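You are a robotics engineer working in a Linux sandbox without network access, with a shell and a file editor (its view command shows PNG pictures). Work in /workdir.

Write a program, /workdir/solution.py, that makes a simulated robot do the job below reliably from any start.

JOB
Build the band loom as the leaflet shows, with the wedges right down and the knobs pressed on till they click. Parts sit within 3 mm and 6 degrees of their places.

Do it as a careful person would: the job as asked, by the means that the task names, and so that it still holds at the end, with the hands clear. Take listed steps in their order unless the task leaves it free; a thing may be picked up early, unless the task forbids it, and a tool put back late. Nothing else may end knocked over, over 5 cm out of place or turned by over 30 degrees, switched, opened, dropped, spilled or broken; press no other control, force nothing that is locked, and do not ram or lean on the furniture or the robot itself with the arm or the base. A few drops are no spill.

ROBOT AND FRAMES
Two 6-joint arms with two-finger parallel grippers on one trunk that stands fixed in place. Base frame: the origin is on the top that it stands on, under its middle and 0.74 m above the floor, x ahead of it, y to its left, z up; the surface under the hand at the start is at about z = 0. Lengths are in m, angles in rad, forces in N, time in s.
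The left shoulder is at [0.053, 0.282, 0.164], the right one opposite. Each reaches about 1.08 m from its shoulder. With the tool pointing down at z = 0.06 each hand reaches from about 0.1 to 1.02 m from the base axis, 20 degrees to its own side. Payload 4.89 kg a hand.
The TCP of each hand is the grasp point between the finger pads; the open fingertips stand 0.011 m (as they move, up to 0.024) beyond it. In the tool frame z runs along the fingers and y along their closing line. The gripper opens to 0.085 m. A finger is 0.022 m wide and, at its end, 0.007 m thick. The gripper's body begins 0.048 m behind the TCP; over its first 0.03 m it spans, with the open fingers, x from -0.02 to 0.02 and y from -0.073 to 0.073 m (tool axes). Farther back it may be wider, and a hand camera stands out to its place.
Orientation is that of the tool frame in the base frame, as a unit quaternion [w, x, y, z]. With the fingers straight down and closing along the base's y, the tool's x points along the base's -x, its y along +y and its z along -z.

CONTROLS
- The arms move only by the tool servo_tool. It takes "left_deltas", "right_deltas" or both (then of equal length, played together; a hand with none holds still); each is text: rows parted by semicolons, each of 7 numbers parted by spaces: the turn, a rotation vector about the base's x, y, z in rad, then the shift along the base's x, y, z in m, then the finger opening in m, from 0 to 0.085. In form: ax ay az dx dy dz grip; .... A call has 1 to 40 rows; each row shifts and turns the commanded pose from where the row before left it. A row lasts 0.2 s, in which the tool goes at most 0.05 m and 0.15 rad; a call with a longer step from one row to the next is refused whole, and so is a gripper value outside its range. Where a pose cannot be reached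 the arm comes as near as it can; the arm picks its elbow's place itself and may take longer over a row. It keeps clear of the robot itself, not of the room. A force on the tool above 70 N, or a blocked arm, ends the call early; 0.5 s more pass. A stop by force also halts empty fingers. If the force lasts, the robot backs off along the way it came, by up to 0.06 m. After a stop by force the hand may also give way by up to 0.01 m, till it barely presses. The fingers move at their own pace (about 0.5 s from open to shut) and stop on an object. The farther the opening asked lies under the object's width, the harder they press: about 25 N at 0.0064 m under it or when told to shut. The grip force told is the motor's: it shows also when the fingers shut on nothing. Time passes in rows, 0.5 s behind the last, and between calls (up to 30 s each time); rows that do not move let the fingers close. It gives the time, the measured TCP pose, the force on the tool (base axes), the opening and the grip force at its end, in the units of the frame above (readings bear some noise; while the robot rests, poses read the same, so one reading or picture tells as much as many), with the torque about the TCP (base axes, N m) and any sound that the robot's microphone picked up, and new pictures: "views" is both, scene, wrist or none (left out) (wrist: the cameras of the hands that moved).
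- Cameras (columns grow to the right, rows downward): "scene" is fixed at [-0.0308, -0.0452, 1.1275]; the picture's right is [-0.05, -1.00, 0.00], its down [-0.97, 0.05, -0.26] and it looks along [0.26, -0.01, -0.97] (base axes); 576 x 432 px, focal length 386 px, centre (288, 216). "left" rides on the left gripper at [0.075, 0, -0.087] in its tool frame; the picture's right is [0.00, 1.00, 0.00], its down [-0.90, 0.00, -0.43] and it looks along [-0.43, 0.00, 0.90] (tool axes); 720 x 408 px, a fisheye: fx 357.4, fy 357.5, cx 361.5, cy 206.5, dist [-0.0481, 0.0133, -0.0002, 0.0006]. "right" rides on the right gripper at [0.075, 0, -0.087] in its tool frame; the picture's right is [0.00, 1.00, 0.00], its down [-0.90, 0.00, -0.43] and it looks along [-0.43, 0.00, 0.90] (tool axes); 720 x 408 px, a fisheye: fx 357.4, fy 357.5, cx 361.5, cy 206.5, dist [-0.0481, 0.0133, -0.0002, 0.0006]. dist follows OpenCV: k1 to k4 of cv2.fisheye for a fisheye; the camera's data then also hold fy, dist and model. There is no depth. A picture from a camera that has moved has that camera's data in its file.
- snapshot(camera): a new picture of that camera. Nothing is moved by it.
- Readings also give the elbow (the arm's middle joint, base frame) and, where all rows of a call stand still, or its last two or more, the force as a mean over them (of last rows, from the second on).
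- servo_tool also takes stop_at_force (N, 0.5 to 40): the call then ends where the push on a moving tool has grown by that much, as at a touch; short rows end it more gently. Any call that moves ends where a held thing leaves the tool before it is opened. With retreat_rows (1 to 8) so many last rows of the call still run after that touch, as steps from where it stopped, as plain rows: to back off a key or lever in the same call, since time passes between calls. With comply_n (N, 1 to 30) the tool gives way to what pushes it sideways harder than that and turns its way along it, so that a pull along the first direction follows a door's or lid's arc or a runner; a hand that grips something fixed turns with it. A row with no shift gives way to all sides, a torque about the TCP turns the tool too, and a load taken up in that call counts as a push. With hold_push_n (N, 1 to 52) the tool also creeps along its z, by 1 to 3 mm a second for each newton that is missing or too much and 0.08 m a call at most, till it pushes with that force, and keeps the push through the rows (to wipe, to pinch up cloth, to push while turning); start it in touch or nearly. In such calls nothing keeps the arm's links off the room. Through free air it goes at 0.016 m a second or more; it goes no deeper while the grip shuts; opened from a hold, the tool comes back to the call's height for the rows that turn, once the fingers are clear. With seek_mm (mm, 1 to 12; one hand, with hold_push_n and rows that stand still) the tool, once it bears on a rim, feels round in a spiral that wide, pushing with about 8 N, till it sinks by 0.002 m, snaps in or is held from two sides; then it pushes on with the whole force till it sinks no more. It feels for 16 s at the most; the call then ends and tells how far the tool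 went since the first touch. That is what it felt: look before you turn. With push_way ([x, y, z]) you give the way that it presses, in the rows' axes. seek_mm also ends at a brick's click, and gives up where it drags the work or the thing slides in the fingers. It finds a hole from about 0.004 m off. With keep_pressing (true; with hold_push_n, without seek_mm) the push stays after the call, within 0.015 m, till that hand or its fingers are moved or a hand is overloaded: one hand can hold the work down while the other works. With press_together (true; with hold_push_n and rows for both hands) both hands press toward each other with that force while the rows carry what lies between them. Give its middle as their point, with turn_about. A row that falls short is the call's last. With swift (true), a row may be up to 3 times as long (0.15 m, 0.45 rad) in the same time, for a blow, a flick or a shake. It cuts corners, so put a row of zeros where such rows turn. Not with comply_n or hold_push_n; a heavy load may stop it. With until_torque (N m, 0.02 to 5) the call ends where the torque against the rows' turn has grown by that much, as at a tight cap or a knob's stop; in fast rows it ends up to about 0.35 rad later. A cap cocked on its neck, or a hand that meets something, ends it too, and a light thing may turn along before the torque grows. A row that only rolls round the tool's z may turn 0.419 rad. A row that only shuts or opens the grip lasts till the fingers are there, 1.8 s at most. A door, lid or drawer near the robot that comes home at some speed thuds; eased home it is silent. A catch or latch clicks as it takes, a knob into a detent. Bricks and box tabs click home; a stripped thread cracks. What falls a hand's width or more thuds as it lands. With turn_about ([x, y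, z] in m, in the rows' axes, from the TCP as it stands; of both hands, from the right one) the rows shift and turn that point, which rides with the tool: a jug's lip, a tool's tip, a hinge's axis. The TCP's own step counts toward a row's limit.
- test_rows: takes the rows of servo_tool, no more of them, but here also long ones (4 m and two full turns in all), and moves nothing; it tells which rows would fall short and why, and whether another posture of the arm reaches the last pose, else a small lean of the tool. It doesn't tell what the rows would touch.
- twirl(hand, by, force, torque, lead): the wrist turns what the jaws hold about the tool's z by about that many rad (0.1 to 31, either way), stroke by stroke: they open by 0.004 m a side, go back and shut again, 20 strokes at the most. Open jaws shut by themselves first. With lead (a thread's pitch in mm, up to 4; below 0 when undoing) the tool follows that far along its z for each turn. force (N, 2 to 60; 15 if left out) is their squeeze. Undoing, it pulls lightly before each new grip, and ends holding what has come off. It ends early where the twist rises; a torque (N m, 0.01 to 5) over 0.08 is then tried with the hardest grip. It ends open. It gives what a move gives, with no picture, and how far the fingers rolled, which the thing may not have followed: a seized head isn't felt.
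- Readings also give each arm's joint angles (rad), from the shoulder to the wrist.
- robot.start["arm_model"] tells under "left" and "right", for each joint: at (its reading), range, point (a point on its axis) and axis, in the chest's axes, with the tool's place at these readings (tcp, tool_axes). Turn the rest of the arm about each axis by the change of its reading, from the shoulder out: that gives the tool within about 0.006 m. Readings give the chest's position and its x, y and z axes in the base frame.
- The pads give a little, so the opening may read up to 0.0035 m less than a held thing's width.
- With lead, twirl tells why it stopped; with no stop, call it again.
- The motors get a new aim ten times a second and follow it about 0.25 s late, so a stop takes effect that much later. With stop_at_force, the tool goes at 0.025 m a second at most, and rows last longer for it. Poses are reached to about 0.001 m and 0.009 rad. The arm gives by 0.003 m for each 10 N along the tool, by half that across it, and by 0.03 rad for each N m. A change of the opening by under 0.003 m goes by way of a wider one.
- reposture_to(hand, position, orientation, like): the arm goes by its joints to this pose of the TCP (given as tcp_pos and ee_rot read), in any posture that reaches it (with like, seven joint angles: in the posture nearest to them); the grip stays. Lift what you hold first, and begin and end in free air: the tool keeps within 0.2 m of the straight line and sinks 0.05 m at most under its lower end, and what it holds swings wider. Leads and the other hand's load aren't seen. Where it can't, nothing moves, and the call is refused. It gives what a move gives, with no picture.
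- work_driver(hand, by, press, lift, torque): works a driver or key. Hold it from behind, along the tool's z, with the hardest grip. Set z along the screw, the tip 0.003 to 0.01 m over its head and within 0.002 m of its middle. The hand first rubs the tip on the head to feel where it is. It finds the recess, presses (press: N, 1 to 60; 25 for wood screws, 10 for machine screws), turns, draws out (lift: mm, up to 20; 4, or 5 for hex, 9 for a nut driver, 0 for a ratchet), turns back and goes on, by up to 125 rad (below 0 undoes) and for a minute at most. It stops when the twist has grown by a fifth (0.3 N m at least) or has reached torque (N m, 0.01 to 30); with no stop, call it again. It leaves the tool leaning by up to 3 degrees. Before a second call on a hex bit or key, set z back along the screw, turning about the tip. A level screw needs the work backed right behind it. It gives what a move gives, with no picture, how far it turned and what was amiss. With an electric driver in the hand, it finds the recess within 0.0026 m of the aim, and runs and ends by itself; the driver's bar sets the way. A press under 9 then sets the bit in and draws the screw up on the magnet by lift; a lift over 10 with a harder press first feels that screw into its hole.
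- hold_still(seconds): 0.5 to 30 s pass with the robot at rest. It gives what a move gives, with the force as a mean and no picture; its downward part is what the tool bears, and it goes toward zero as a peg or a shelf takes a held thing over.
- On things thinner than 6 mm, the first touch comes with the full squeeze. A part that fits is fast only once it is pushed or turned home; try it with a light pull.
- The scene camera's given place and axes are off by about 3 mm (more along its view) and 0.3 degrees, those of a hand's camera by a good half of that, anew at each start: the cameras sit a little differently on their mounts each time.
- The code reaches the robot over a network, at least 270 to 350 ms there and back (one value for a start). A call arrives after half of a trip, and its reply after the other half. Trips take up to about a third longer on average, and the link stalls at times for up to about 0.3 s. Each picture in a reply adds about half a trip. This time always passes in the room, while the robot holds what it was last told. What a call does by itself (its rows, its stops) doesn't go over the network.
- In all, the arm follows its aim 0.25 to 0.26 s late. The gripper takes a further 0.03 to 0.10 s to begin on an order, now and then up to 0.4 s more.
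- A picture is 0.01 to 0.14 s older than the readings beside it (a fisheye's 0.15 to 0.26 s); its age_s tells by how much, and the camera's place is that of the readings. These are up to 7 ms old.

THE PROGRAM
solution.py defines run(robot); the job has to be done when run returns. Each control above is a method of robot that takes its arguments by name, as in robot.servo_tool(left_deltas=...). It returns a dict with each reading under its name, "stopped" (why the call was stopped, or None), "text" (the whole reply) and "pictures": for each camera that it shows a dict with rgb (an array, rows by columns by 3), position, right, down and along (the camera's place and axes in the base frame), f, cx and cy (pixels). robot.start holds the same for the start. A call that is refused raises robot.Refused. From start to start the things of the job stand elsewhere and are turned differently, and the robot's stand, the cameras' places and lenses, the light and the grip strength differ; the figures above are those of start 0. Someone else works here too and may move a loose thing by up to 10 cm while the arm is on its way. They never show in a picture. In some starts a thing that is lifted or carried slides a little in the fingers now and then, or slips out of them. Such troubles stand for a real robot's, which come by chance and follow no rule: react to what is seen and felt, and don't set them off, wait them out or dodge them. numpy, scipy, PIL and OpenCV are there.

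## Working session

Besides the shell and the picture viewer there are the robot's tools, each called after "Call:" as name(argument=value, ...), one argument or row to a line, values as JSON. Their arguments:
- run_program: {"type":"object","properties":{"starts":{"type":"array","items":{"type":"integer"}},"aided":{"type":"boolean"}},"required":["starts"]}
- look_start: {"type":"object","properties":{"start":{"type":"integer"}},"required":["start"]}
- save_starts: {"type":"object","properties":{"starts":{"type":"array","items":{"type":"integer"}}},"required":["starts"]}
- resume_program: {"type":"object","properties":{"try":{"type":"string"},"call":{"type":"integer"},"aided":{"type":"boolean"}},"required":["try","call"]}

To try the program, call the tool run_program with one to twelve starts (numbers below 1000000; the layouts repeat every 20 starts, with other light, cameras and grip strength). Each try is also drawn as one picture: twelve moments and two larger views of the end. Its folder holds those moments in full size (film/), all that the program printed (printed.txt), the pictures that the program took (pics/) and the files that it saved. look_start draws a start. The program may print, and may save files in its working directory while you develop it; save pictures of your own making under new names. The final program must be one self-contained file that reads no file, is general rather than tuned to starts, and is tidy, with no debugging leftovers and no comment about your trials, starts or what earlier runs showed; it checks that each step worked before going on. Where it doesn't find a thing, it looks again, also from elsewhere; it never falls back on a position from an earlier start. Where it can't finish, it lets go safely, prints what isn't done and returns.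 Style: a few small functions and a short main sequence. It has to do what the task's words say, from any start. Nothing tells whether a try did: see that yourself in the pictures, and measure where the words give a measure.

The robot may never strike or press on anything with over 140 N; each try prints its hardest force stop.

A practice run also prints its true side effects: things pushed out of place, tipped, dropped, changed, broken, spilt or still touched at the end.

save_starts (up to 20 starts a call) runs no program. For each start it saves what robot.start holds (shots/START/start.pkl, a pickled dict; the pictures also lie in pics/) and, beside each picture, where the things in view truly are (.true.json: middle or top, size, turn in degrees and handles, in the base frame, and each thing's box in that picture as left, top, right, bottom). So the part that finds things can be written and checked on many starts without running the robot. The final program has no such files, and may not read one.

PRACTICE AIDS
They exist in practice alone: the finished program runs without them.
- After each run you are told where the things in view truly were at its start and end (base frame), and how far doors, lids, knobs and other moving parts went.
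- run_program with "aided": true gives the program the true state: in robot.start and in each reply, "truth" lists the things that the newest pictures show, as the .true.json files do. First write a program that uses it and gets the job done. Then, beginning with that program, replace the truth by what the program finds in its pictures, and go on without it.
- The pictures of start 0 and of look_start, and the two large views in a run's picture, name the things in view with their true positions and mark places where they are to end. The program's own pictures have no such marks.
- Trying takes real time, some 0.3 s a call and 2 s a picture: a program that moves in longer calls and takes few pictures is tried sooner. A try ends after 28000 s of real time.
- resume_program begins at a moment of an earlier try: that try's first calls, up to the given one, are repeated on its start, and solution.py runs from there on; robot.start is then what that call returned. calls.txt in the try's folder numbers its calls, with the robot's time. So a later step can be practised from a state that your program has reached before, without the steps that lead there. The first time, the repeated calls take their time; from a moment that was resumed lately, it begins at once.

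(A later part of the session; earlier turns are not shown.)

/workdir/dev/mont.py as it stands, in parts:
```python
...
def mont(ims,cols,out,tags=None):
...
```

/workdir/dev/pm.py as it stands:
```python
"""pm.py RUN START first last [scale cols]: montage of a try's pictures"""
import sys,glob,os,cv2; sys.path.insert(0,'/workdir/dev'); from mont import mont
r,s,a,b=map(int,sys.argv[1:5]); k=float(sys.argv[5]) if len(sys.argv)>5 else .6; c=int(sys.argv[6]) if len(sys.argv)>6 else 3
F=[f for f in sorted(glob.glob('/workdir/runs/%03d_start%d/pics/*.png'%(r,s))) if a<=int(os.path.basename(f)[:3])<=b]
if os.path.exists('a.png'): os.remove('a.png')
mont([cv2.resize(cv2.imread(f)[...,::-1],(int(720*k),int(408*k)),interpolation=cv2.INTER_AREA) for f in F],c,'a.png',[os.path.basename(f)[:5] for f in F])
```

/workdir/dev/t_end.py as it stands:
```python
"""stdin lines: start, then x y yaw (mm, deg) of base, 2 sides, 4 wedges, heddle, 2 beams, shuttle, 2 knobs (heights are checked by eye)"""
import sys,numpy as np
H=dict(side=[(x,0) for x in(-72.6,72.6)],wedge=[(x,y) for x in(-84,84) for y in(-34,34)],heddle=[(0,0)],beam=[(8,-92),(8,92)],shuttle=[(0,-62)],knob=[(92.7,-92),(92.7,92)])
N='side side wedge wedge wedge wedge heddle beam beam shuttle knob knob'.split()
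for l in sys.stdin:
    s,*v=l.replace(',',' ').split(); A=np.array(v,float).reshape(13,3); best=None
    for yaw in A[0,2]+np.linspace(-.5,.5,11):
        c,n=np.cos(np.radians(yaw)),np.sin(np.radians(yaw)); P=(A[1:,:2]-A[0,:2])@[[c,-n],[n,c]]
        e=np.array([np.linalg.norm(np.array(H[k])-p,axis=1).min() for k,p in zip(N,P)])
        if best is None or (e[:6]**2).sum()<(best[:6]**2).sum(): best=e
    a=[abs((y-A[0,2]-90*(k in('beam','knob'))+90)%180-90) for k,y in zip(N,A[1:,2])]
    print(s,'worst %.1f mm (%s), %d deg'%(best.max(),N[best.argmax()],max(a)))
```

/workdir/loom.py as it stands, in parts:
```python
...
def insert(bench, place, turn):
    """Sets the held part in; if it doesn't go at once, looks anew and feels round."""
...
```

```bash
cd /workdir; python dev/t_end.py <<'E'
326 322 -43 -105, 342 27 75, 304 -113 -105, 332 -133 -106, 267 -115 -105, 377 29 -105, 311 47 -106, 323 -42 -105, 410 -73 -15, 232 -26 -15, 263 -27 75, 210 -108 165, 387 -155 165
329 235 -80 88, 237 -7 -93, 232 -153 -92, 198 -163 -91, 266 -166 -92, 272 2 -92, 205 5 -92, 235 -80 88, 327 -76 178, 143 -69 178, 297 -84 -92, 147 16 178, 329 9 178
330 274 62 -172, 347 73 -172, 202 52 -171, 362 40 8, 196 17 8, 186 84 9, 353 108 8, 274 62 8, 279 -30 -82, 255 153 -81, 267 124 9, 171 140 99, 195 -42 -82
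331 256 -19 172, 329 -30 -8, 184 -10 172, 335 -65 -8, 168 -41 -8, 177 26 -7, 344 3 -8, 257 -20 -8, 235 -109 -98, 263 73 -98, 264 42 -8, 179 84 -98, 151 -98 -98
332 283 49 4, 210 44 4, 356 55 -175, 196 76 -176, 364 89 -176, 369 22 -175, 201 9 -176, 284 50 4, 296 -42 94, 284 142 94, 288 -12 -176, 369 148 -86, 381 -36 94
333 290 -24 -30, 227 12 150, 354 -60 -30, 234 47 -29, 200 -12 -29, 380 -37 -30, 346 -96 -30, 290 -24 -30, 251 -107 61, 342 53 61, 259 -77 150, 416 11 61, 325 -149 61
335 272 20 -94, 277 93 86, 267 -53 -94, 244 106 -94, 312 101 -94, 300 -67 -94, 232 -62 -94, 272 21 86, 363 7 -4, 179 19 -4, 210 23 -94, 357 -78 176, 173 -66 176
336 254 -10 175, 327 -16 176, 181 -4 175, 167 -37 175, 173 31 175, 335 -52 176, 341 16 175, 253 -10 -5, 240 -101 -95, 253 82 -95, 259 52 -5, 169 90 85, 155 -93 -95
337 297 108 -90, 297 181 90, 298 35 91, 263 23 -89, 331 24 -90, 330 192 -90, 262 192 -90, 297 107 -89, 205 100 1, 389 100 1, 235 106 91, 206 15 -179, 390 15 -179
339 271 -76 108, 248 -7 108, 293 -146 108, 329 -146 -71, 265 -167 -71, 213 -6 -72, 277 15 -72, 270 -76 -72, 356 -41 -162, 181 -99 -162, 329 -58 -72, 329 40 18, 155 -18 18
E
for s in 329 331 332 337; do echo $s; ls runs/039_start$s/pics/*.png | sed 's/.*\///; s/_\(.\).*/\1/' | tail -n +22 | tr '\n' ' '; echo; done
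cat > /tmp/m.py <<'E'
import sys,glob,cv2; sys.path.insert(0,'/workdir/dev'); from mont import mont
D=sorted(glob.glob('/workdir/runs/%s_start*'%sys.argv[1]))
mont([cv2.resize(cv2.imread(sorted(glob.glob(d+'/pics/*.png'))[-2])[:,110:610,::-1],None,fx=.7,fy=.7,interpolation=cv2.INTER_AREA) for d in D],4,'a.png',[d[-3:] for d in D])
E
rm a.png; python /tmp/m.py 039
```

```text
326 worst 2.4 mm (beam), 1 deg
329 worst 1.6 mm (shuttle), 1 deg
330 worst 2.2 mm (beam), 1 deg
331 worst 2.3 mm (knob), 1 deg
332 worst 2.0 mm (beam), 1 deg
333 worst 1.3 mm (beam), 1 deg
335 worst 1.6 mm (beam), 0 deg
336 worst 2.0 mm (beam), 1 deg
337 worst 1.6 mm (shuttle), 1 deg
339 worst 2.3 mm (beam), 1 deg
329
063l 071l 074l 081l 084l 087l 091l 095l 098l 100l 102l 105l 109l 117l 120l 124l 128r 134r 138r 143r 147l 152l 158l 160l 166l 171l 173l 179l 184l 187l 192l 197l 202r 207r 213r 216l 223l 228l 231r 237r 240r 242r 245r 253r 255r 260r 263r 265r 269r 276r 280l 285l 290l 293r 299r 306r 308r 311r 313r 316l 325l 333l 335l 337l 
331
062r 070r 074l 087r 099l 106l 109l 114l 117r 126r 129r 131r 133r 137r 139r 141r 144r 147r 155l 168l 175l 178l 182l 184l 190l 195l 197l 203l 208l 212l 217l 222l 225l 230l 235l 239r 244r 249r 251r 257r 262r 264r 269r 273r 275r 278r 285r 289l 294l 297l 299l 302l 310l 312l 317l 322l 326r 335r 342r 349r 351r 353r 355r 359l 368r 378r 380r 382r 385l 393l 396l 398l 
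332
063l 071l 075r 083r 086r 091r 094l 101l 105l 109l 112l 117l 123l 125l 131l 137l 139l 145l 150l 152l 158l 164l 166l 173l 178l 181l 187l 193l 195l 204l 206l 208l 211l 213l 218l 221l 224l 227l 234l 238r 247r 253r 256r 258r 261r 269r 272l 277l 283l 286r 291r 299r 301r 303r 305r 307r 316r 324r 326r 329r 
337
062r 073r 085l 092l 095l 099l 102l 105l 109l 113l 115l 122l 126l 130l 132l 138l 144l 146l 151l 157l 159l 165l 170l 172l 178l 183l 185l 191l 196l 199l 204l 210l 213r 218r 222r 224r 227r 234r 237r 242r 245r 247r 250r 258r 261l 267l 272l 274l 285r 294r 296r 298r 300r 303r 309l 323r 328r 336r 338r 340r 342r 346l 354l 362l 370l 373l 375l 
```

View /workdir/a.png

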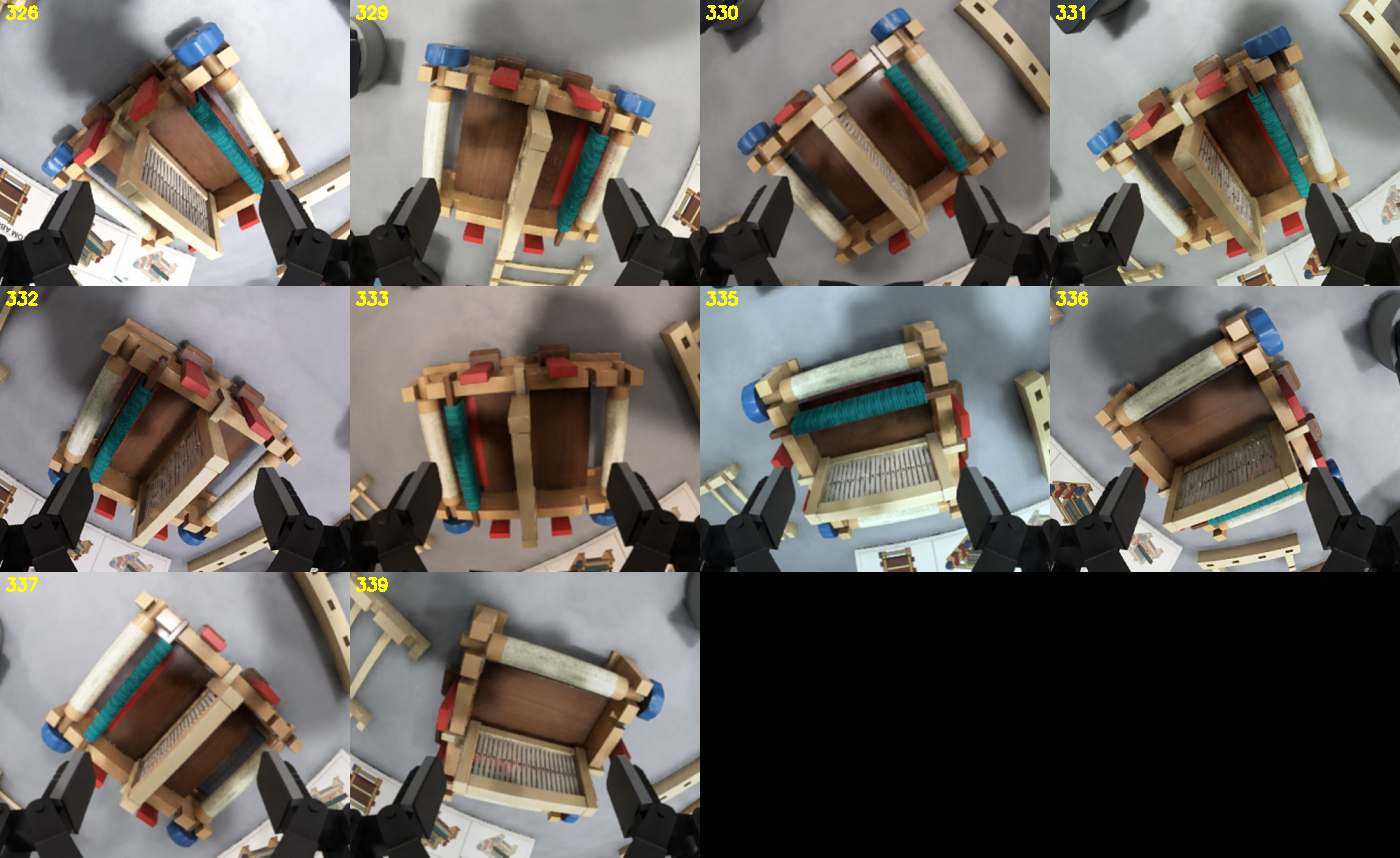

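```bash
cd /workdir; head -24 solution.py; grep -n -i -E "trial|practice|truth|debug|open\(|pickle|start [0-9]|earlier|print\(" solution.py; wc -l solution.py; python -m pyflakes solution.py 2>&1 | head -3
```

```text
"""Builds the band loom of the leaflet: sides, wedges, beams, knobs, heddle, shuttle.

The hand cameras find every part by fitting a model of it to their pictures. Each part is then
picked, carried low, looked at again in the hand, set in with a force stop and checked.
Lengths are in m (models in mm), angles in rad unless said otherwise; poses are 4 x 4 matrices.
"""
import copy
import itertools
from collections import namedtuple
from contextlib import suppress
from functools import cached_property, lru_cache, partial, reduce

import cv2
import numpy as np
from scipy.ndimage import maximum_filter1d
from scipy.spatial.transform import Rotation

MM = 0.001
DEG = np.pi / 180
RANDOM = np.random.default_rng(0)
inv = np.linalg.inv
norm = np.linalg.norm


111:        trial = best[:, None] + steps
112:        scores = score(trial.reshape(-1, best.shape[1])).reshape(len(best), tries)
113:        best = trial[np.arange(len(best)), scores.argmax(1)]
930:    base, earlier = pose(0.3), itertools.takewhile(lambda step: place not in step, STEPS)
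931:    terrain = Terrain(0, [(BASE, base)] + [(other.shape, base @ other.home) for step in earlier for other in step])
1829:        print(f'Trouble: {trouble}.')
1842:    print('The loom is built.' if done else f'Not done: {", ".join(missing) or "the last check"}.')
1842 solution.py
python3.13: No module named pyflakes
```

Call:
run_program(
  starts=[71234,50208,91347,12004,33318,64401,80802,27763,45985,99920],
)

```text
start 71234: the program ran to its end; ended at 816 s after 303 calls; force stops 0; side effects: none; picture: runs/040_start71234/film.png
truly, at the start (base frame, m): loom base middle [0.27, -0.357, 0.016], turned -166.0 degrees; loom side middle [0.27, -0.201, 0.033], turned -96.0 degrees; loom side middle [0.419, -0.583, 0.033], turned 8.0 degrees; loom wedge middle [0.152, -0.117, 0.045], turned -88.0 degrees; loom wedge middle [0.202, -0.115, 0.045], turned -88.0 degrees; loom wedge middle [0.251, -0.113, 0.045], turned -88.0 degrees; loom wedge middle [0.301, -0.111, 0.045], turned -88.0 degrees; heddle middle [0.224, -0.044, 0.05], turned 2.0 degrees; loom beam middle [0.207, -0.58, 0.02], turned -87.0 degrees; loom beam middle [0.21, -0.635, 0.02], turned -87.0 degrees; stick shuttle middle [0.259, -0.786, 0.014], turned 26.0 degrees; beam knob middle [0.43, -0.336, 0.008], turned -72.0 degrees; beam knob middle [0.444, -0.411, 0.008], turned 50.0 degrees; yarn peg middle [0.43, 0.08, 0.058], turned -90.0 degrees; yarn peg middle [0.37, 0.08, 0.058], turned -90.0 degrees; beam holder middle [0.218, -0.632, 0.013], turned -87.0 degrees
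truly, at the end (base frame, m): loom base middle [0.363, -0.293, 0.016], turned 88.0 degrees; loom side middle [0.365, -0.22, 0.033], turned -93.0 degrees; loom side middle [0.36, -0.366, 0.033], turned 88.0 degrees; loom wedge middle [0.326, -0.376, 0.049], turned -92.0 degrees; loom wedge middle [0.393, -0.379, 0.049], turned -92.0 degrees; loom wedge middle [0.399, -0.21, 0.049], turned -92.0 degrees; loom wedge middle [0.332, -0.208, 0.049], turned -92.0 degrees; heddle middle [0.362, -0.293, 0.082], turned 88.0 degrees; loom beam middle [0.27, -0.281, 0.052], turned 178.0 degrees; loom beam middle [0.454, -0.29, 0.052], turned 178.0 degrees; stick shuttle middle [0.424, -0.295, 0.061], turned 88.0 degrees; beam knob middle [0.457, -0.205, 0.052], turned 178.0 degrees; beam knob middle [0.273, -0.197, 0.052], turned 178.0 degrees; loom leaflet middle [0.6, -0.395, 0.133], turned -91.0 degrees; swift leaflet middle [0.609, 0.4, 0.133], turned -90.0 degrees; studded swift foot middle [0.32, 0.4, 0.017], turned -45.0 degrees
The loom is built.

start 50208: the program ran to its end; ended at 734 s after 272 calls; force stops 0; side effects: none; picture: runs/040_start50208/film.png
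truly, at the start (base frame, m): loom base middle [0.295, -0.258, 0.016], turned -89.0 degrees; loom side middle [0.119, -0.23, 0.033], turned 37.0 degrees; loom side middle [0.294, -0.418, 0.033], turned 94.0 degrees; loom wedge middle [0.234, -0.01, 0.045], turned -87.0 degrees; loom wedge middle [0.284, -0.007, 0.045], turned -87.0 degrees; loom wedge middle [0.334, -0.004, 0.045], turned -87.0 degrees; loom wedge middle [0.383, -0.001, 0.045], turned -87.0 degrees; heddle middle [0.305, 0.064, 0.05], turned 3.0 degrees; loom beam middle [0.309, -0.48, 0.02], turned -94.0 degrees; loom beam middle [0.305, -0.535, 0.02], turned -94.0 degrees; stick shuttle middle [0.454, -0.661, 0.014], turned 173.0 degrees; beam knob middle [0.436, -0.134, 0.008], turned -168.0 degrees; beam knob middle [0.421, -0.248, 0.008], turned -70.0 degrees; loom leaflet middle [0.596, -0.229, 0.133], turned -92.0 degrees; yarn peg middle [0.43, 0.18, 0.058], turned -90.0 degrees; wedge holder middle [0.306, 0.032, 0.014], turned -87.0 degrees
truly, at the end (base frame, m): loom base middle [0.317, -0.224, 0.016], turned -11.0 degrees; loom side middle [0.246, -0.21, 0.033], turned -11.0 degrees; loom side middle [0.389, -0.238, 0.033], turned 170.0 degrees; loom wedge middle [0.241, -0.174, 0.049], turned -11.0 degrees; loom wedge middle [0.228, -0.241, 0.049], turned -11.0 degrees; loom wedge middle [0.394, -0.273, 0.049], turned -10.0 degrees; loom wedge middle [0.407, -0.207, 0.049], turned -11.0 degrees; heddle middle [0.317, -0.224, 0.082], turned -11.0 degrees; loom beam middle [0.344, -0.136, 0.052], turned 79.0 degrees; loom beam middle [0.306, -0.316, 0.052], turned 79.0 degrees; stick shuttle middle [0.305, -0.285, 0.061], turned 169.0 degrees; beam knob middle [0.389, -0.332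, 0.052], turned 79.0 degrees; beam knob middle [0.427, -0.152, 0.052], turned -101.0 degrees; axle post middle [0.43, 0.24, 0.059], turned -90.0 degrees; yarn peg middle [0.43, 0.18, 0.058], turned -90.0 degrees; yarn peg middle [0.37, 0.18, 0.058], turned -90.0 degrees
The loom is built.

start 91347: the program ran to its end; ended at 733 s after 276 calls; force stops 0; side effects: none; picture: runs/040_start91347/film.png
truly, at the start (base frame, m): loom base middle [0.306, 0.079, 0.016], turned -95.0 degrees; loom side middle [0.152, 0.271, 0.033], turned 173.0 degrees; loom side middle [0.195, -0.097, 0.033], turned -107.0 degrees; loom wedge middle [0.291, 0.258, 0.045], turned -81.0 degrees; loom wedge middle [0.341, 0.266, 0.045], turned -81.0 degrees; loom wedge middle [0.39, 0.274, 0.045], turned -81.0 degrees; loom wedge middle [0.439, 0.282, 0.045], turned -81.0 degrees; heddle middle [0.354, 0.339, 0.05], turned 9.0 degrees; loom beam middle [0.26, -0.193, 0.02], turned -99.0 degrees; loom beam middle [0.251, -0.248, 0.02], turned -99.0 degrees; stick shuttle middle [0.205, -0.373, 0.014], turned -14.0 degrees; beam knob middle [0.432, 0.12, 0.008], turned 24.0 degrees; beam knob middle [0.394, -0.069, 0.008], turned 73.0 degrees; loom leaflet middle [0.578, 0.043, 0.133], turned -91.0 degrees; yarn peg middle [0.43, 0.48, 0.058], turned -90.0 degrees; axle post middle [0.43, 0.54, 0.059], turned -90.0 degrees
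truly, at the end (base frame, m): loom base middle [0.273, 0.078, 0.016], turned -102.0 degrees; loom side middle [0.287, 0.149, 0.033], turned -102.0 degrees; loom side middle [0.259, 0.006, 0.033], turned -101.0 degrees; loom wedge middle [0.223, 0.002, 0.049], turned -101.0 degrees; loom wedge middle [0.323, 0.153, 0.049], turned -102.0 degrees; loom wedge middle [0.257, 0.167, 0.049], turned -102.0 degrees; loom wedge middle [0.289, -0.012, 0.049], turned -102.0 degrees; heddle middle [0.273, 0.079, 0.082], turned 79.0 degrees; loom beam middle [0.362, 0.051, 0.052], turned -11.0 degrees; loom beam middle [0.181, 0.087, 0.052], turned -11.0 degrees; stick shuttle middle [0.212, 0.09, 0.061], turned 79.0 degrees; beam knob middle [0.165, 0.004, 0.052], turned 169.0 degrees; beam knob middle [0.345, -0.032, 0.052], turned 169.0 degrees; yarn peg middle [0.43, 0.48, 0.058], turned -90.0 degrees; yarn peg middle [0.37, 0.48, 0.058], turned -90.0 degrees; yarn peg middle [0.31, 0.48, 0.058], turned -90.0 degrees
The loom is built.

start 12004: the program ran to its end; ended at 639 s after 238 calls; force stops 0; side effects: none; picture: runs/040_start12004/film.png
truly, at the start (base frame, m): loom base middle [0.285, 0.023, 0.016], turned -79.0 degrees; loom side middle [0.3, 0.212, 0.033], turned -89.0 degrees; loom side middle [0.325, -0.125, 0.033], turned -90.0 degrees; loom wedge middle [0.177, 0.306, 0.045], turned -102.0 degrees; loom wedge middle [0.226, 0.295, 0.045], turned -102.0 degrees; loom wedge middle [0.275, 0.285, 0.045], turned -102.0 degrees; loom wedge middle [0.324, 0.274, 0.045], turned -102.0 degrees; heddle middle [0.265, 0.358, 0.05], turned -12.0 degrees; loom beam middle [0.329, -0.183, 0.02], turned -96.0 degrees; loom beam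 middle [0.322, -0.238, 0.02], turned -96.0 degrees; stick shuttle middle [0.227, -0.397, 0.014], turned -168.0 degrees; beam knob middle [0.417, 0.145, 0.008], turned 180.0 degrees; beam knob middle [0.419, -0.029, 0.008], turned -98.0 degrees; loom leaflet middle [0.584, 0.07, 0.133], turned -91.0 degrees; yarn peg middle [0.43, 0.48, 0.058], turned -90.0 degrees; axle post middle [0.43, 0.54, 0.059], turned -90.0 degrees
truly, at the end (base frame, m): loom base middle [0.285, 0.024, 0.016], turned -79.0 degrees; loom side middle [0.272, 0.096, 0.033], turned -79.0 degrees; loom side middle [0.298, -0.048, 0.033], turned -79.0 degrees; loom wedge middle [0.267, -0.066, 0.049], turned -79.0 degrees; loom wedge middle [0.334, -0.053, 0.049], turned -79.0 degrees; loom wedge middle [0.236, 0.1, 0.049], turned -80.0 degrees; loom wedge middle [0.303, 0.113, 0.049], turned -80.0 degrees; heddle middle [0.285, 0.024, 0.082], turned -80.0 degrees; loom beam middle [0.196, 0.0, 0.052], turned 11.0 degrees; loom beam middle [0.377, 0.032, 0.052], turned 10.0 degrees; stick shuttle middle [0.224, 0.013, 0.061], turned 101.0 degrees; beam knob middle [0.212, -0.083, 0.052], turned -169.0 degrees; beam knob middle [0.392, -0.051, 0.052], turned -170.0 degrees; yarn peg middle [0.43, 0.48, 0.058], turned -90.0 degrees; yarn peg middle [0.37, 0.48, 0.058], turned -90.0 degrees; yarn peg middle [0.31, 0.48, 0.058], turned -90.0 degrees
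The loom is built.

start 33318: the program ran to its end; ended at 782 s after 291 calls; force stops 0; side effects: none; picture: runs/040_start33318/film.png
truly, at the start (base frame, m): loom base middle [0.21, 0.129, 0.016], turned 179.0 degrees; loom side middle [0.277, 0.253, 0.033], turned -89.0 degrees; loom side middle [0.2, -0.008, 0.033], turned 93.0 degrees; loom wedge middle [0.253, 0.315, 0.045], turned -63.0 degrees; loom wedge middle [0.298, 0.337, 0.045], turned -63.0 degrees; loom wedge middle [0.343, 0.359, 0.045], turned -63.0 degrees; loom wedge middle [0.388, 0.382, 0.045], turned -63.0 degrees; heddle middle [0.289, 0.411, 0.05], turned 27.0 degrees; loom beam middle [0.241, -0.122, 0.02], turned -87.0 degrees; loom beam middle [0.243, -0.177, 0.02], turned -87.0 degrees; stick shuttle middle [0.313, -0.349, 0.014], turned 158.0 degrees; beam knob middle [0.452, 0.13, 0.008], turned -56.0 degrees; beam knob middle [0.437, -0.007, 0.008], turned 168.0 degrees; yarn peg middle [0.43, 0.53, 0.058], turned -90.0 degrees; axle post middle [0.43, 0.59, 0.059], turned -90.0 degrees; yarn peg middle [0.37, 0.53, 0.058], turned -90.0 degrees
truly, at the end (base frame, m): loom base middle [0.251, 0.095, 0.016], turned -176.0 degrees; loom side middle [0.324, 0.101, 0.033], turned -175.0 degrees; loom side middle [0.179, 0.091, 0.033], turned 4.0 degrees; loom wedge middle [0.17, 0.055, 0.049], turned 4.0 degrees; loom wedge middle [0.165, 0.123, 0.049], turned 4.0 degrees; loom wedge middle [0.338, 0.067, 0.049], turned 5.0 degrees; loom wedge middle [0.333, 0.135, 0.049], turned 5.0 degrees; heddle middle [0.252, 0.095, 0.082], turned 4.0 degrees; loom beam middle [0.25, 0.003, 0.052], turned -86.0 degrees; loom beam middle [0.237, 0.187,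 0.052], turned -86.0 degrees; stick shuttle middle [0.247, 0.158, 0.061], turned -176.0 degrees; beam knob middle [0.152, 0.182, 0.052], turned 94.0 degrees; beam knob middle [0.165, -0.002, 0.052], turned -86.0 degrees; yarn peg middle [0.43, 0.53, 0.058], turned -90.0 degrees; yarn peg middle [0.37, 0.53, 0.058], turned -90.0 degrees; loom leaflet middle [0.604, 0.203, 0.133], turned -87.0 degrees
The loom is built.

start 64401: the program ran to its end; ended at 748 s after 288 calls; force stops 0; side effects: none; picture: runs/040_start64401/film.png
truly, at the start (base frame, m): loom base middle [0.301, 0.045, 0.016], turned -95.0 degrees; loom side middle [0.283, 0.209, 0.033], turned -82.0 degrees; loom side middle [0.338, -0.13, 0.033], turned -90.0 degrees; loom wedge middle [0.283, 0.289, 0.045], turned -72.0 degrees; loom wedge middle [0.331, 0.305, 0.045], turned -72.0 degrees; loom wedge middle [0.378, 0.32, 0.045], turned -72.0 degrees; loom wedge middle [0.426, 0.335, 0.045], turned -72.0 degrees; heddle middle [0.333, 0.379, 0.05], turned 18.0 degrees; loom beam middle [0.378, -0.217, 0.02], turned -109.0 degrees; loom beam middle [0.359, -0.269, 0.02], turned -109.0 degrees; stick shuttle middle [0.35, -0.322, 0.023], turned -19.0 degrees; beam knob middle [0.427, 0.048, 0.008], turned 115.0 degrees; beam knob middle [0.45, -0.024, 0.008], turned -94.0 degrees; loom leaflet middle [0.605, 0.064, 0.133], turned -89.0 degrees; yarn peg middle [0.43, 0.48, 0.058], turned -90.0 degrees; axle post middle [0.43, 0.54, 0.059], turned -90.0 degrees
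truly, at the end (base frame, m): loom base middle [0.28, 0.058, 0.016], turned -97.0 degrees; loom side middle [0.289, 0.13, 0.033], turned -96.0 degrees; loom side middle [0.271, -0.015, 0.033], turned -96.0 degrees; loom wedge middle [0.237, -0.022, 0.049], turned -96.0 degrees; loom wedge middle [0.256, 0.146, 0.049], turned -97.0 degrees; loom wedge middle [0.324, 0.137, 0.049], turned -96.0 degrees; loom wedge middle [0.304, -0.03, 0.049], turned -97.0 degrees; heddle middle [0.28, 0.058, 0.082], turned 83.0 degrees; loom beam middle [0.37, 0.04, 0.052], turned -7.0 degrees; loom beam middle [0.188, 0.061, 0.052], turned -7.0 degrees; stick shuttle middle [0.219, 0.066, 0.061], turned 83.0 degrees; beam knob middle [0.177, -0.023, 0.052], turned 173.0 degrees; beam knob middle [0.36, -0.045, 0.052], turned 173.0 degrees; yarn peg middle [0.43, 0.48, 0.058], turned -90.0 degrees; yarn peg middle [0.37, 0.48, 0.058], turned -90.0 degrees; yarn peg middle [0.31, 0.48, 0.058], turned -90.0 degrees
The loom is built.

start 80802: the program ran to its end; ended at 727 s after 277 calls; force stops 0; side effects: none; picture: runs/040_start80802/film.png
truly, at the start (base frame, m): loom base middle [0.241, -0.026, 0.016], turned -172.0 degrees; loom side middle [0.252, 0.135, 0.033], turned -87.0 degrees; loom side middle [0.225, -0.163, 0.033], turned -97.0 degrees; loom wedge middle [0.223, 0.242, 0.045], turned -105.0 degrees; loom wedge middle [0.271, 0.23, 0.045], turned -105.0 degrees; loom wedge middle [0.32, 0.217, 0.045], turned -105.0 degrees; loom wedge middle [0.368, 0.204, 0.045], turned -105.0 degrees; heddle middle [0.313, 0.291, 0.05], turned -15.0 degrees; loom beam middle [0.346, -0.245, 0.02], turned -90.0 degrees; loom beam middle [0.346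, -0.3, 0.02], turned -90.0 degrees; stick shuttle middle [0.339, -0.45, 0.014], turned 19.0 degrees; beam knob middle [0.433, 0.076, 0.008], turned -81.0 degrees; beam knob middle [0.425, -0.127, 0.008], turned 177.0 degrees; loom leaflet middle [0.604, -0.045, 0.133], turned -86.0 degrees; yarn peg middle [0.43, 0.43, 0.058], turned -90.0 degrees; yarn peg middle [0.37, 0.43, 0.058], turned -90.0 degrees
truly, at the end (base frame, m): loom base middle [0.262, 0.02, 0.016], turned -169.0 degrees; loom side middle [0.334, 0.034, 0.033], turned -169.0 degrees; loom side middle [0.19, 0.006, 0.033], turned -169.0 degrees; loom wedge middle [0.186, -0.03, 0.049], turned -169.0 degrees; loom wedge middle [0.173, 0.037, 0.049], turned -169.0 degrees; loom wedge middle [0.351, 0.002, 0.049], turned -169.0 degrees; loom wedge middle [0.338, 0.069, 0.049], turned -169.0 degrees; heddle middle [0.262, 0.02, 0.082], turned 11.0 degrees; loom beam middle [0.272, -0.071, 0.052], turned -79.0 degrees; loom beam middle [0.237, 0.109, 0.052], turned -79.0 degrees; stick shuttle middle [0.251, 0.082, 0.061], turned 11.0 degrees; beam knob middle [0.154, 0.093, 0.052], turned 101.0 degrees; beam knob middle [0.188, -0.088, 0.052], turned -79.0 degrees; yarn peg middle [0.43, 0.43, 0.058], turned -90.0 degrees; yarn peg middle [0.37, 0.43, 0.058], turned -90.0 degrees; yarn peg middle [0.31, 0.43, 0.058], turned -90.0 degrees
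The loom is built.

start 27763: the program ran to its end; ended at 762 s after 287 calls; force stops 0; side effects: none; picture: runs/040_start27763/film.png
truly, at the start (base frame, m): loom base middle [0.193, 0.031, 0.016], turned 112.0 degrees; loom side middle [0.325, 0.185, 0.033], turned -90.0 degrees; loom side middle [0.315, -0.138, 0.033], turned -87.0 degrees; loom wedge middle [0.223, 0.233, 0.045], turned -90.0 degrees; loom wedge middle [0.273, 0.233, 0.045], turned -90.0 degrees; loom wedge middle [0.323, 0.234, 0.045], turned -90.0 degrees; loom wedge middle [0.373, 0.234, 0.045], turned -90.0 degrees; heddle middle [0.297, 0.303, 0.05], turned 0.0 degrees; loom beam middle [0.317, -0.223, 0.02], turned -70.0 degrees; loom beam middle [0.335, -0.275, 0.02], turned -70.0 degrees; stick shuttle middle [0.361, -0.322, 0.023], turned 20.0 degrees; beam knob middle [0.365, 0.082, 0.008], turned -108.0 degrees; beam knob middle [0.343, 0.001, 0.008], turned 99.0 degrees; loom leaflet middle [0.602, 0.064, 0.133], turned -90.0 degrees; yarn peg middle [0.43, 0.48, 0.058], turned -90.0 degrees; beam holder middle [0.342, -0.27, 0.013], turned -70.0 degrees
truly, at the end (base frame, m): loom base middle [0.23, 0.004, 0.016], turned 98.0 degrees; loom side middle [0.221, 0.076, 0.033], turned -82.0 degrees; loom side middle [0.24, -0.069, 0.033], turned -81.0 degrees; loom wedge middle [0.207, -0.085, 0.049], turned -82.0 degrees; loom wedge middle [0.275, -0.075, 0.049], turned -81.0 degrees; loom wedge middle [0.252, 0.092, 0.049], turned -82.0 degrees; loom wedge middle [0.185, 0.083, 0.049], turned -82.0 degrees; heddle middle [0.23, 0.005, 0.082], turned -83.0 degrees; loom beam middle [0.321, 0.025, 0.052], turned -173.0 degrees; loom beam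 middle [0.139, -0.002, 0.052], turned -173.0 degrees; stick shuttle middle [0.291, 0.013, 0.061], turned 97.0 degrees; beam knob middle [0.128, 0.082, 0.052], turned 7.0 degrees; beam knob middle [0.31, 0.109, 0.052], turned -173.0 degrees; yarn peg middle [0.43, 0.48, 0.058], turned -90.0 degrees; yarn peg middle [0.37, 0.48, 0.058], turned -90.0 degrees; yarn peg middle [0.31, 0.48, 0.058], turned -90.0 degrees
Trouble: the wedge does not sit in its place.
The loom is built.

start 45985: the program ran to its end; ended at 937 s after 325 calls; force stops 0; side effects: none; picture: runs/040_start45985/film.png
truly, at the start (base frame, m): loom base middle [0.183, -0.042, 0.016], turned 7.0 degrees; loom side middle [0.246, 0.103, 0.033], turned 89.0 degrees; loom side middle [0.394, -0.17, 0.033], turned -86.0 degrees; loom wedge middle [0.23, 0.21, 0.045], turned -68.0 degrees; loom wedge middle [0.276, 0.229, 0.045], turned -68.0 degrees; loom wedge middle [0.323, 0.247, 0.045], turned -68.0 degrees; loom wedge middle [0.369, 0.265, 0.045], turned -68.0 degrees; heddle middle [0.274, 0.303, 0.05], turned 22.0 degrees; loom beam middle [0.288, -0.246, 0.02], turned -86.0 degrees; loom beam middle [0.291, -0.301, 0.02], turned -86.0 degrees; stick shuttle middle [0.477, -0.364, 0.014], turned 29.0 degrees; beam knob middle [0.428, 0.076, 0.008], turned -74.0 degrees; beam knob middle [0.464, -0.098, 0.008], turned -106.0 degrees; loom leaflet middle [0.613, 0.096, 0.133], turned -91.0 degrees; yarn peg middle [0.43, 0.43, 0.058], turned -90.0 degrees; beam holder middle [0.299, -0.297, 0.013], turned -86.0 degrees
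truly, at the end (base frame, m): loom base middle [0.274, -0.04, 0.016], turned 7.0 degrees; loom side middle [0.201, -0.049, 0.033], turned 8.0 degrees; loom side middle [0.346, -0.03, 0.033], turned -172.0 degrees; loom wedge middle [0.195, -0.085, 0.049], turned 7.0 degrees; loom wedge middle [0.186, -0.018, 0.049], turned 8.0 degrees; loom wedge middle [0.362, -0.062, 0.049], turned 8.0 degrees; loom wedge middle [0.353, 0.004, 0.049], turned 8.0 degrees; heddle middle [0.275, -0.039, 0.082], turned 7.0 degrees; loom beam middle [0.293, -0.13, 0.052], turned 98.0 degrees; loom beam middle [0.27, 0.052, 0.052], turned 97.0 degrees; stick shuttle middle [0.283, -0.101, 0.061], turned 8.0 degrees; beam knob middle [0.354, 0.063, 0.052], turned -83.0 degrees; beam knob middle [0.377, -0.119, 0.052], turned -82.0 degrees; yarn peg middle [0.43, 0.43, 0.058], turned -90.0 degrees; yarn peg middle [0.37, 0.43, 0.058], turned -90.0 degrees; yarn peg middle [0.31, 0.43, 0.058], turned -90.0 degrees
Trouble: the heddle slipped out of the hand.
Trouble: the heddle is not where it was.
Trouble: the shuttle slipped out of the hand.
The loom is built.

start 99920: the program ran to its end; ended at 724 s after 284 calls; force stops 0; side effects: none; picture: runs/040_start99920/film.png
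truly, at the start (base frame, m): loom base middle [0.29, -0.06, 0.016], turned -102.0 degrees; loom side middle [0.296, 0.104, 0.033], turned -99.0 degrees; loom side middle [0.335, -0.229, 0.033], turned -88.0 degrees; loom wedge middle [0.159, 0.182, 0.045], turned -83.0 degrees; loom wedge middle [0.208, 0.188, 0.045], turned -83.0 degrees; loom wedge middle [0.258, 0.194, 0.045], turned -83.0 degrees; loom wedge middle [0.308, 0.2, 0.045], turned -83.0 degrees; heddle middle [0.225, 0.26, 0.05], turned 7.0 degrees; loom beam middle [0.318, -0.287, 0.02], turned -89.0 degrees; loom beam middle [0.319, -0.342, 0.02], turned -89.0 degrees; stick shuttle middle [0.269, -0.504, 0.014], turned 4.0 degrees; beam knob middle [0.441, 0.007, 0.008], turned -9.0 degrees; beam knob middle [0.463, -0.137, 0.008], turned -81.0 degrees; loom leaflet middle [0.599, -0.07, 0.133], turned -90.0 degrees; yarn peg middle [0.43, 0.38, 0.058], turned -90.0 degrees; yarn peg middle [0.37, 0.38, 0.058], turned -90.0 degrees
truly, at the end (base frame, m): loom base middle [0.28, -0.039, 0.016], turned -96.0 degrees; loom side middle [0.288, 0.034, 0.033], turned -96.0 degrees; loom side middle [0.272, -0.112, 0.033], turned -95.0 degrees; loom wedge middle [0.305, -0.126, 0.049], turned -96.0 degrees; loom wedge middle [0.238, -0.119, 0.049], turned -95.0 degrees; loom wedge middle [0.255, 0.049, 0.049], turned -96.0 degrees; loom wedge middle [0.323, 0.041, 0.049], turned -96.0 degrees; heddle middle [0.281, -0.037, 0.082], turned 84.0 degrees; loom beam middle [0.371, -0.055, 0.052], turned -7.0 degrees; loom beam middle [0.188, -0.036, 0.052], turned -6.0 degrees; stick shuttle middle [0.219, -0.032, 0.061], turned -96.0 degrees; beam knob middle [0.361, -0.139, 0.052], turned -7.0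 degrees; beam knob middle [0.179, -0.121, 0.052], turned 174.0 degrees; yarn peg middle [0.43, 0.38, 0.058], turned -90.0 degrees; yarn peg middle [0.37, 0.38, 0.058], turned -90.0 degrees; yarn peg middle [0.31, 0.38, 0.058], turned -90.0 degrees
The loom is built.
```

```bash
cd /workdir; python dev/t_end.py <<'E'
71234 363 -293 88, 365 -220 -93, 360 -366 88, 326 -376 -92, 393 -379 -92, 399 -210 -92, 332 -208 -92, 362 -293 88, 270 -281 178, 454 -290 178, 424 -295 88, 457 -205 178, 273 -197 178
50208 317 -224 -11, 246 -210 -11, 389 -238 170, 241 -174 -11, 228 -241 -11, 394 -273 -10, 407 -207 -11, 317 -224 -11, 344 -136 79, 306 -316 79, 305 -285 169, 389 -332 79, 427 -152 -101
91347 273 78 -102, 287 149 -102, 259 6 -101, 223 2 -101, 323 153 -102, 257 167 -102, 289 -12 -102, 273 79 79, 362 51 -11, 181 87 -11, 212 90 79, 165 4 169, 345 -32 169
12004 285 24 -79, 272 96 -79, 298 -48 -79, 267 -66 -79, 334 -53 -79, 236 100 -80, 303 113 -80, 285 24 -80, 196 0 11, 377 32 10, 224 13 101, 212 -83 -169, 392 -51 -170
33318 251 95 -176, 324 101 -175, 179 91 4, 170 55 4, 165 123 4, 338 67 5, 333 135 5, 252 95 4, 250 3 -86, 237 187 -86, 247 158 -176, 152 182 94, 165 -2 -86
64401 280 58 -97, 289 130 -96, 271 -15 -96, 237 -22 -96, 256 146 -97, 324 137 -96, 304 -30 -97, 280 58 83, 370 40 -7, 188 61 -7, 219 66 83, 177 -23 173, 360 -45 173
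80802 262 20 -169, 334 34 -169, 190 6 -169, 186 -30 -169, 173 37 -169, 351 2 -169, 338 69 -169, 262 20 11, 272 -71 -79, 237 109 -79, 251 82 11, 154 93 101, 188 -88 -79
27763 230 4 98, 221 76 -82, 240 -69 -81, 207 -85 -82, 275 -75 -81, 252 92 -82, 185 83 -82, 230 5 -83, 321 25 -173, 139 -2 -173, 291 13 97, 128 82 7, 310 109 -173
45985 274 -40 7, 201 -49 8, 346 -30 -172, 195 -85 7, 186 -18 8, 362 -62 8, 353 4 8, 275 -39 7, 293 -130 98, 270 52 97, 283 -101 8, 354 63 -83, 377 -119 -82
99920 280 -39 -96, 288 34 -96, 272 -112 -95, 305 -126 -96, 238 -119 -95, 255 49 -96, 323 41 -96, 281 -37 84, 371 -55 -7, 188 -36 -6, 219 -32 -96, 361 -139 -7, 179 -121 174
E
for s in 27763 45985; do echo $s; ls runs/040_start$s/pics/*.png | sed 's/.*\///; s/_\(.\).*/\1/' | tail -n +22 | tr '\n' ' '; echo; done; python dev/pm.py 39 329 84 124 0.5 4
```

```text
71234 worst 2.2 mm (beam), 1 deg
50208 worst 1.6 mm (beam), 1 deg
91347 worst 1.6 mm (knob), 1 deg
12004 worst 1.2 mm (wedge), 1 deg
33318 worst 1.9 mm (knob), 1 deg
64401 worst 1.0 mm (side), 1 deg
80802 worst 1.4 mm (shuttle), 0 deg
27763 worst 2.2 mm (knob), 1 deg
45985 worst 1.4 mm (heddle), 1 deg
99920 worst 2.2 mm (heddle), 1 deg
27763
062r 070r 074l 087r 094r 097r 102r 105l 112l 115l 120l 122l 128l 133l 135l 141l 147l 149l 155l 160l 162l 168l 174l 176l 178l 180l 183l 186r 192r 197r 199r 205r 210r 213l 219l 222l 224l 227l 236l 238l 248l 253l 257l 259l 262l 269l 272l 277l 282l 286r 291r 298r 301r 303r 305r 308l 317l 326l 329l 331l 
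45985
062r 070r 073r 080r 083r 088r 090r 098r 101r 106r 109l 115l 121l 123l 129l 135l 138l 144l 150l 152l 158l 163l 166r 172r 178r 180r 187r 194r 198l 203l 207l 209l 212l 220l 223r 233r 238r 241r 243r 247r 254r 257l 266l 268l 270l 273l 275l 279l 281l 284l 286l 288l 295r 307r 313r 318r 320r 329r 331r 333r 335r 337r 343r 350r 352r 354r 356r 360l 368l 370l 372l 
```

View /workdir/a.png

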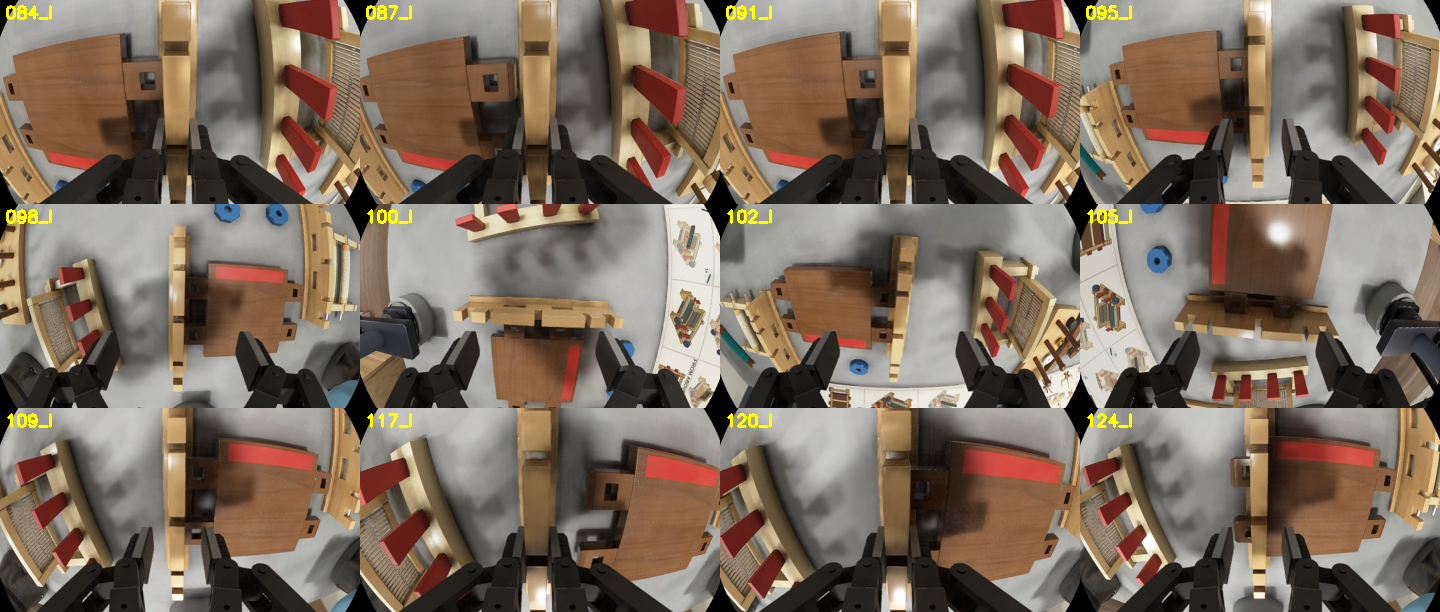

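```bash
cd /workdir; cat > /tmp/m2.py <<'E'
import sys,glob,cv2; sys.path.insert(0,'/workdir/dev'); from mont import mont
L=[(40,27763,174),(40,27763,178),(40,45985,268),(40,45985,279),(40,45985,331),(40,45985,370),(39,331,129),(39,331,139),(39,332,206),(39,337,296),(39,337,300),(39,331,155)]
mont([cv2.resize(cv2.imread(glob.glob('/workdir/runs/%03d_start%d/pics/%03d_*.png'%l)[0])[...,::-1],None,fx=.55,fy=.55,interpolation=cv2.INTER_AREA) for l in L],4,'a.png',[l[1:] for l in L])
E
rm a.png; python /tmp/m2.py; md5sum solution.py dev/final_v4.py runs/040_start99920/solution.py
```

```text
a85e1e7af86191ddb9ece7785f0c829d  solution.py
a85e1e7af86191ddb9ece7785f0c829d  dev/final_v4.py
a85e1e7af86191ddb9ece7785f0c829d  runs/040_start99920/solution.py
```

View /workdir/a.png

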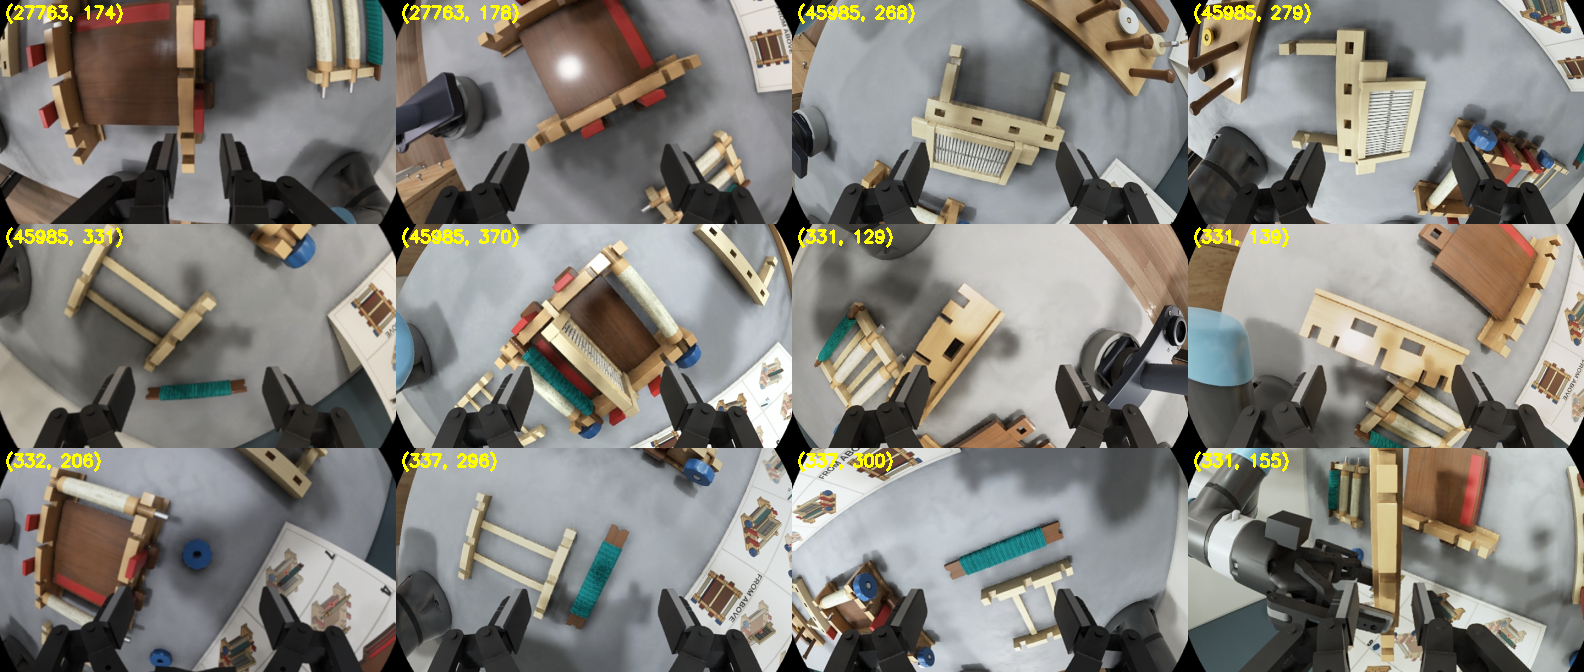

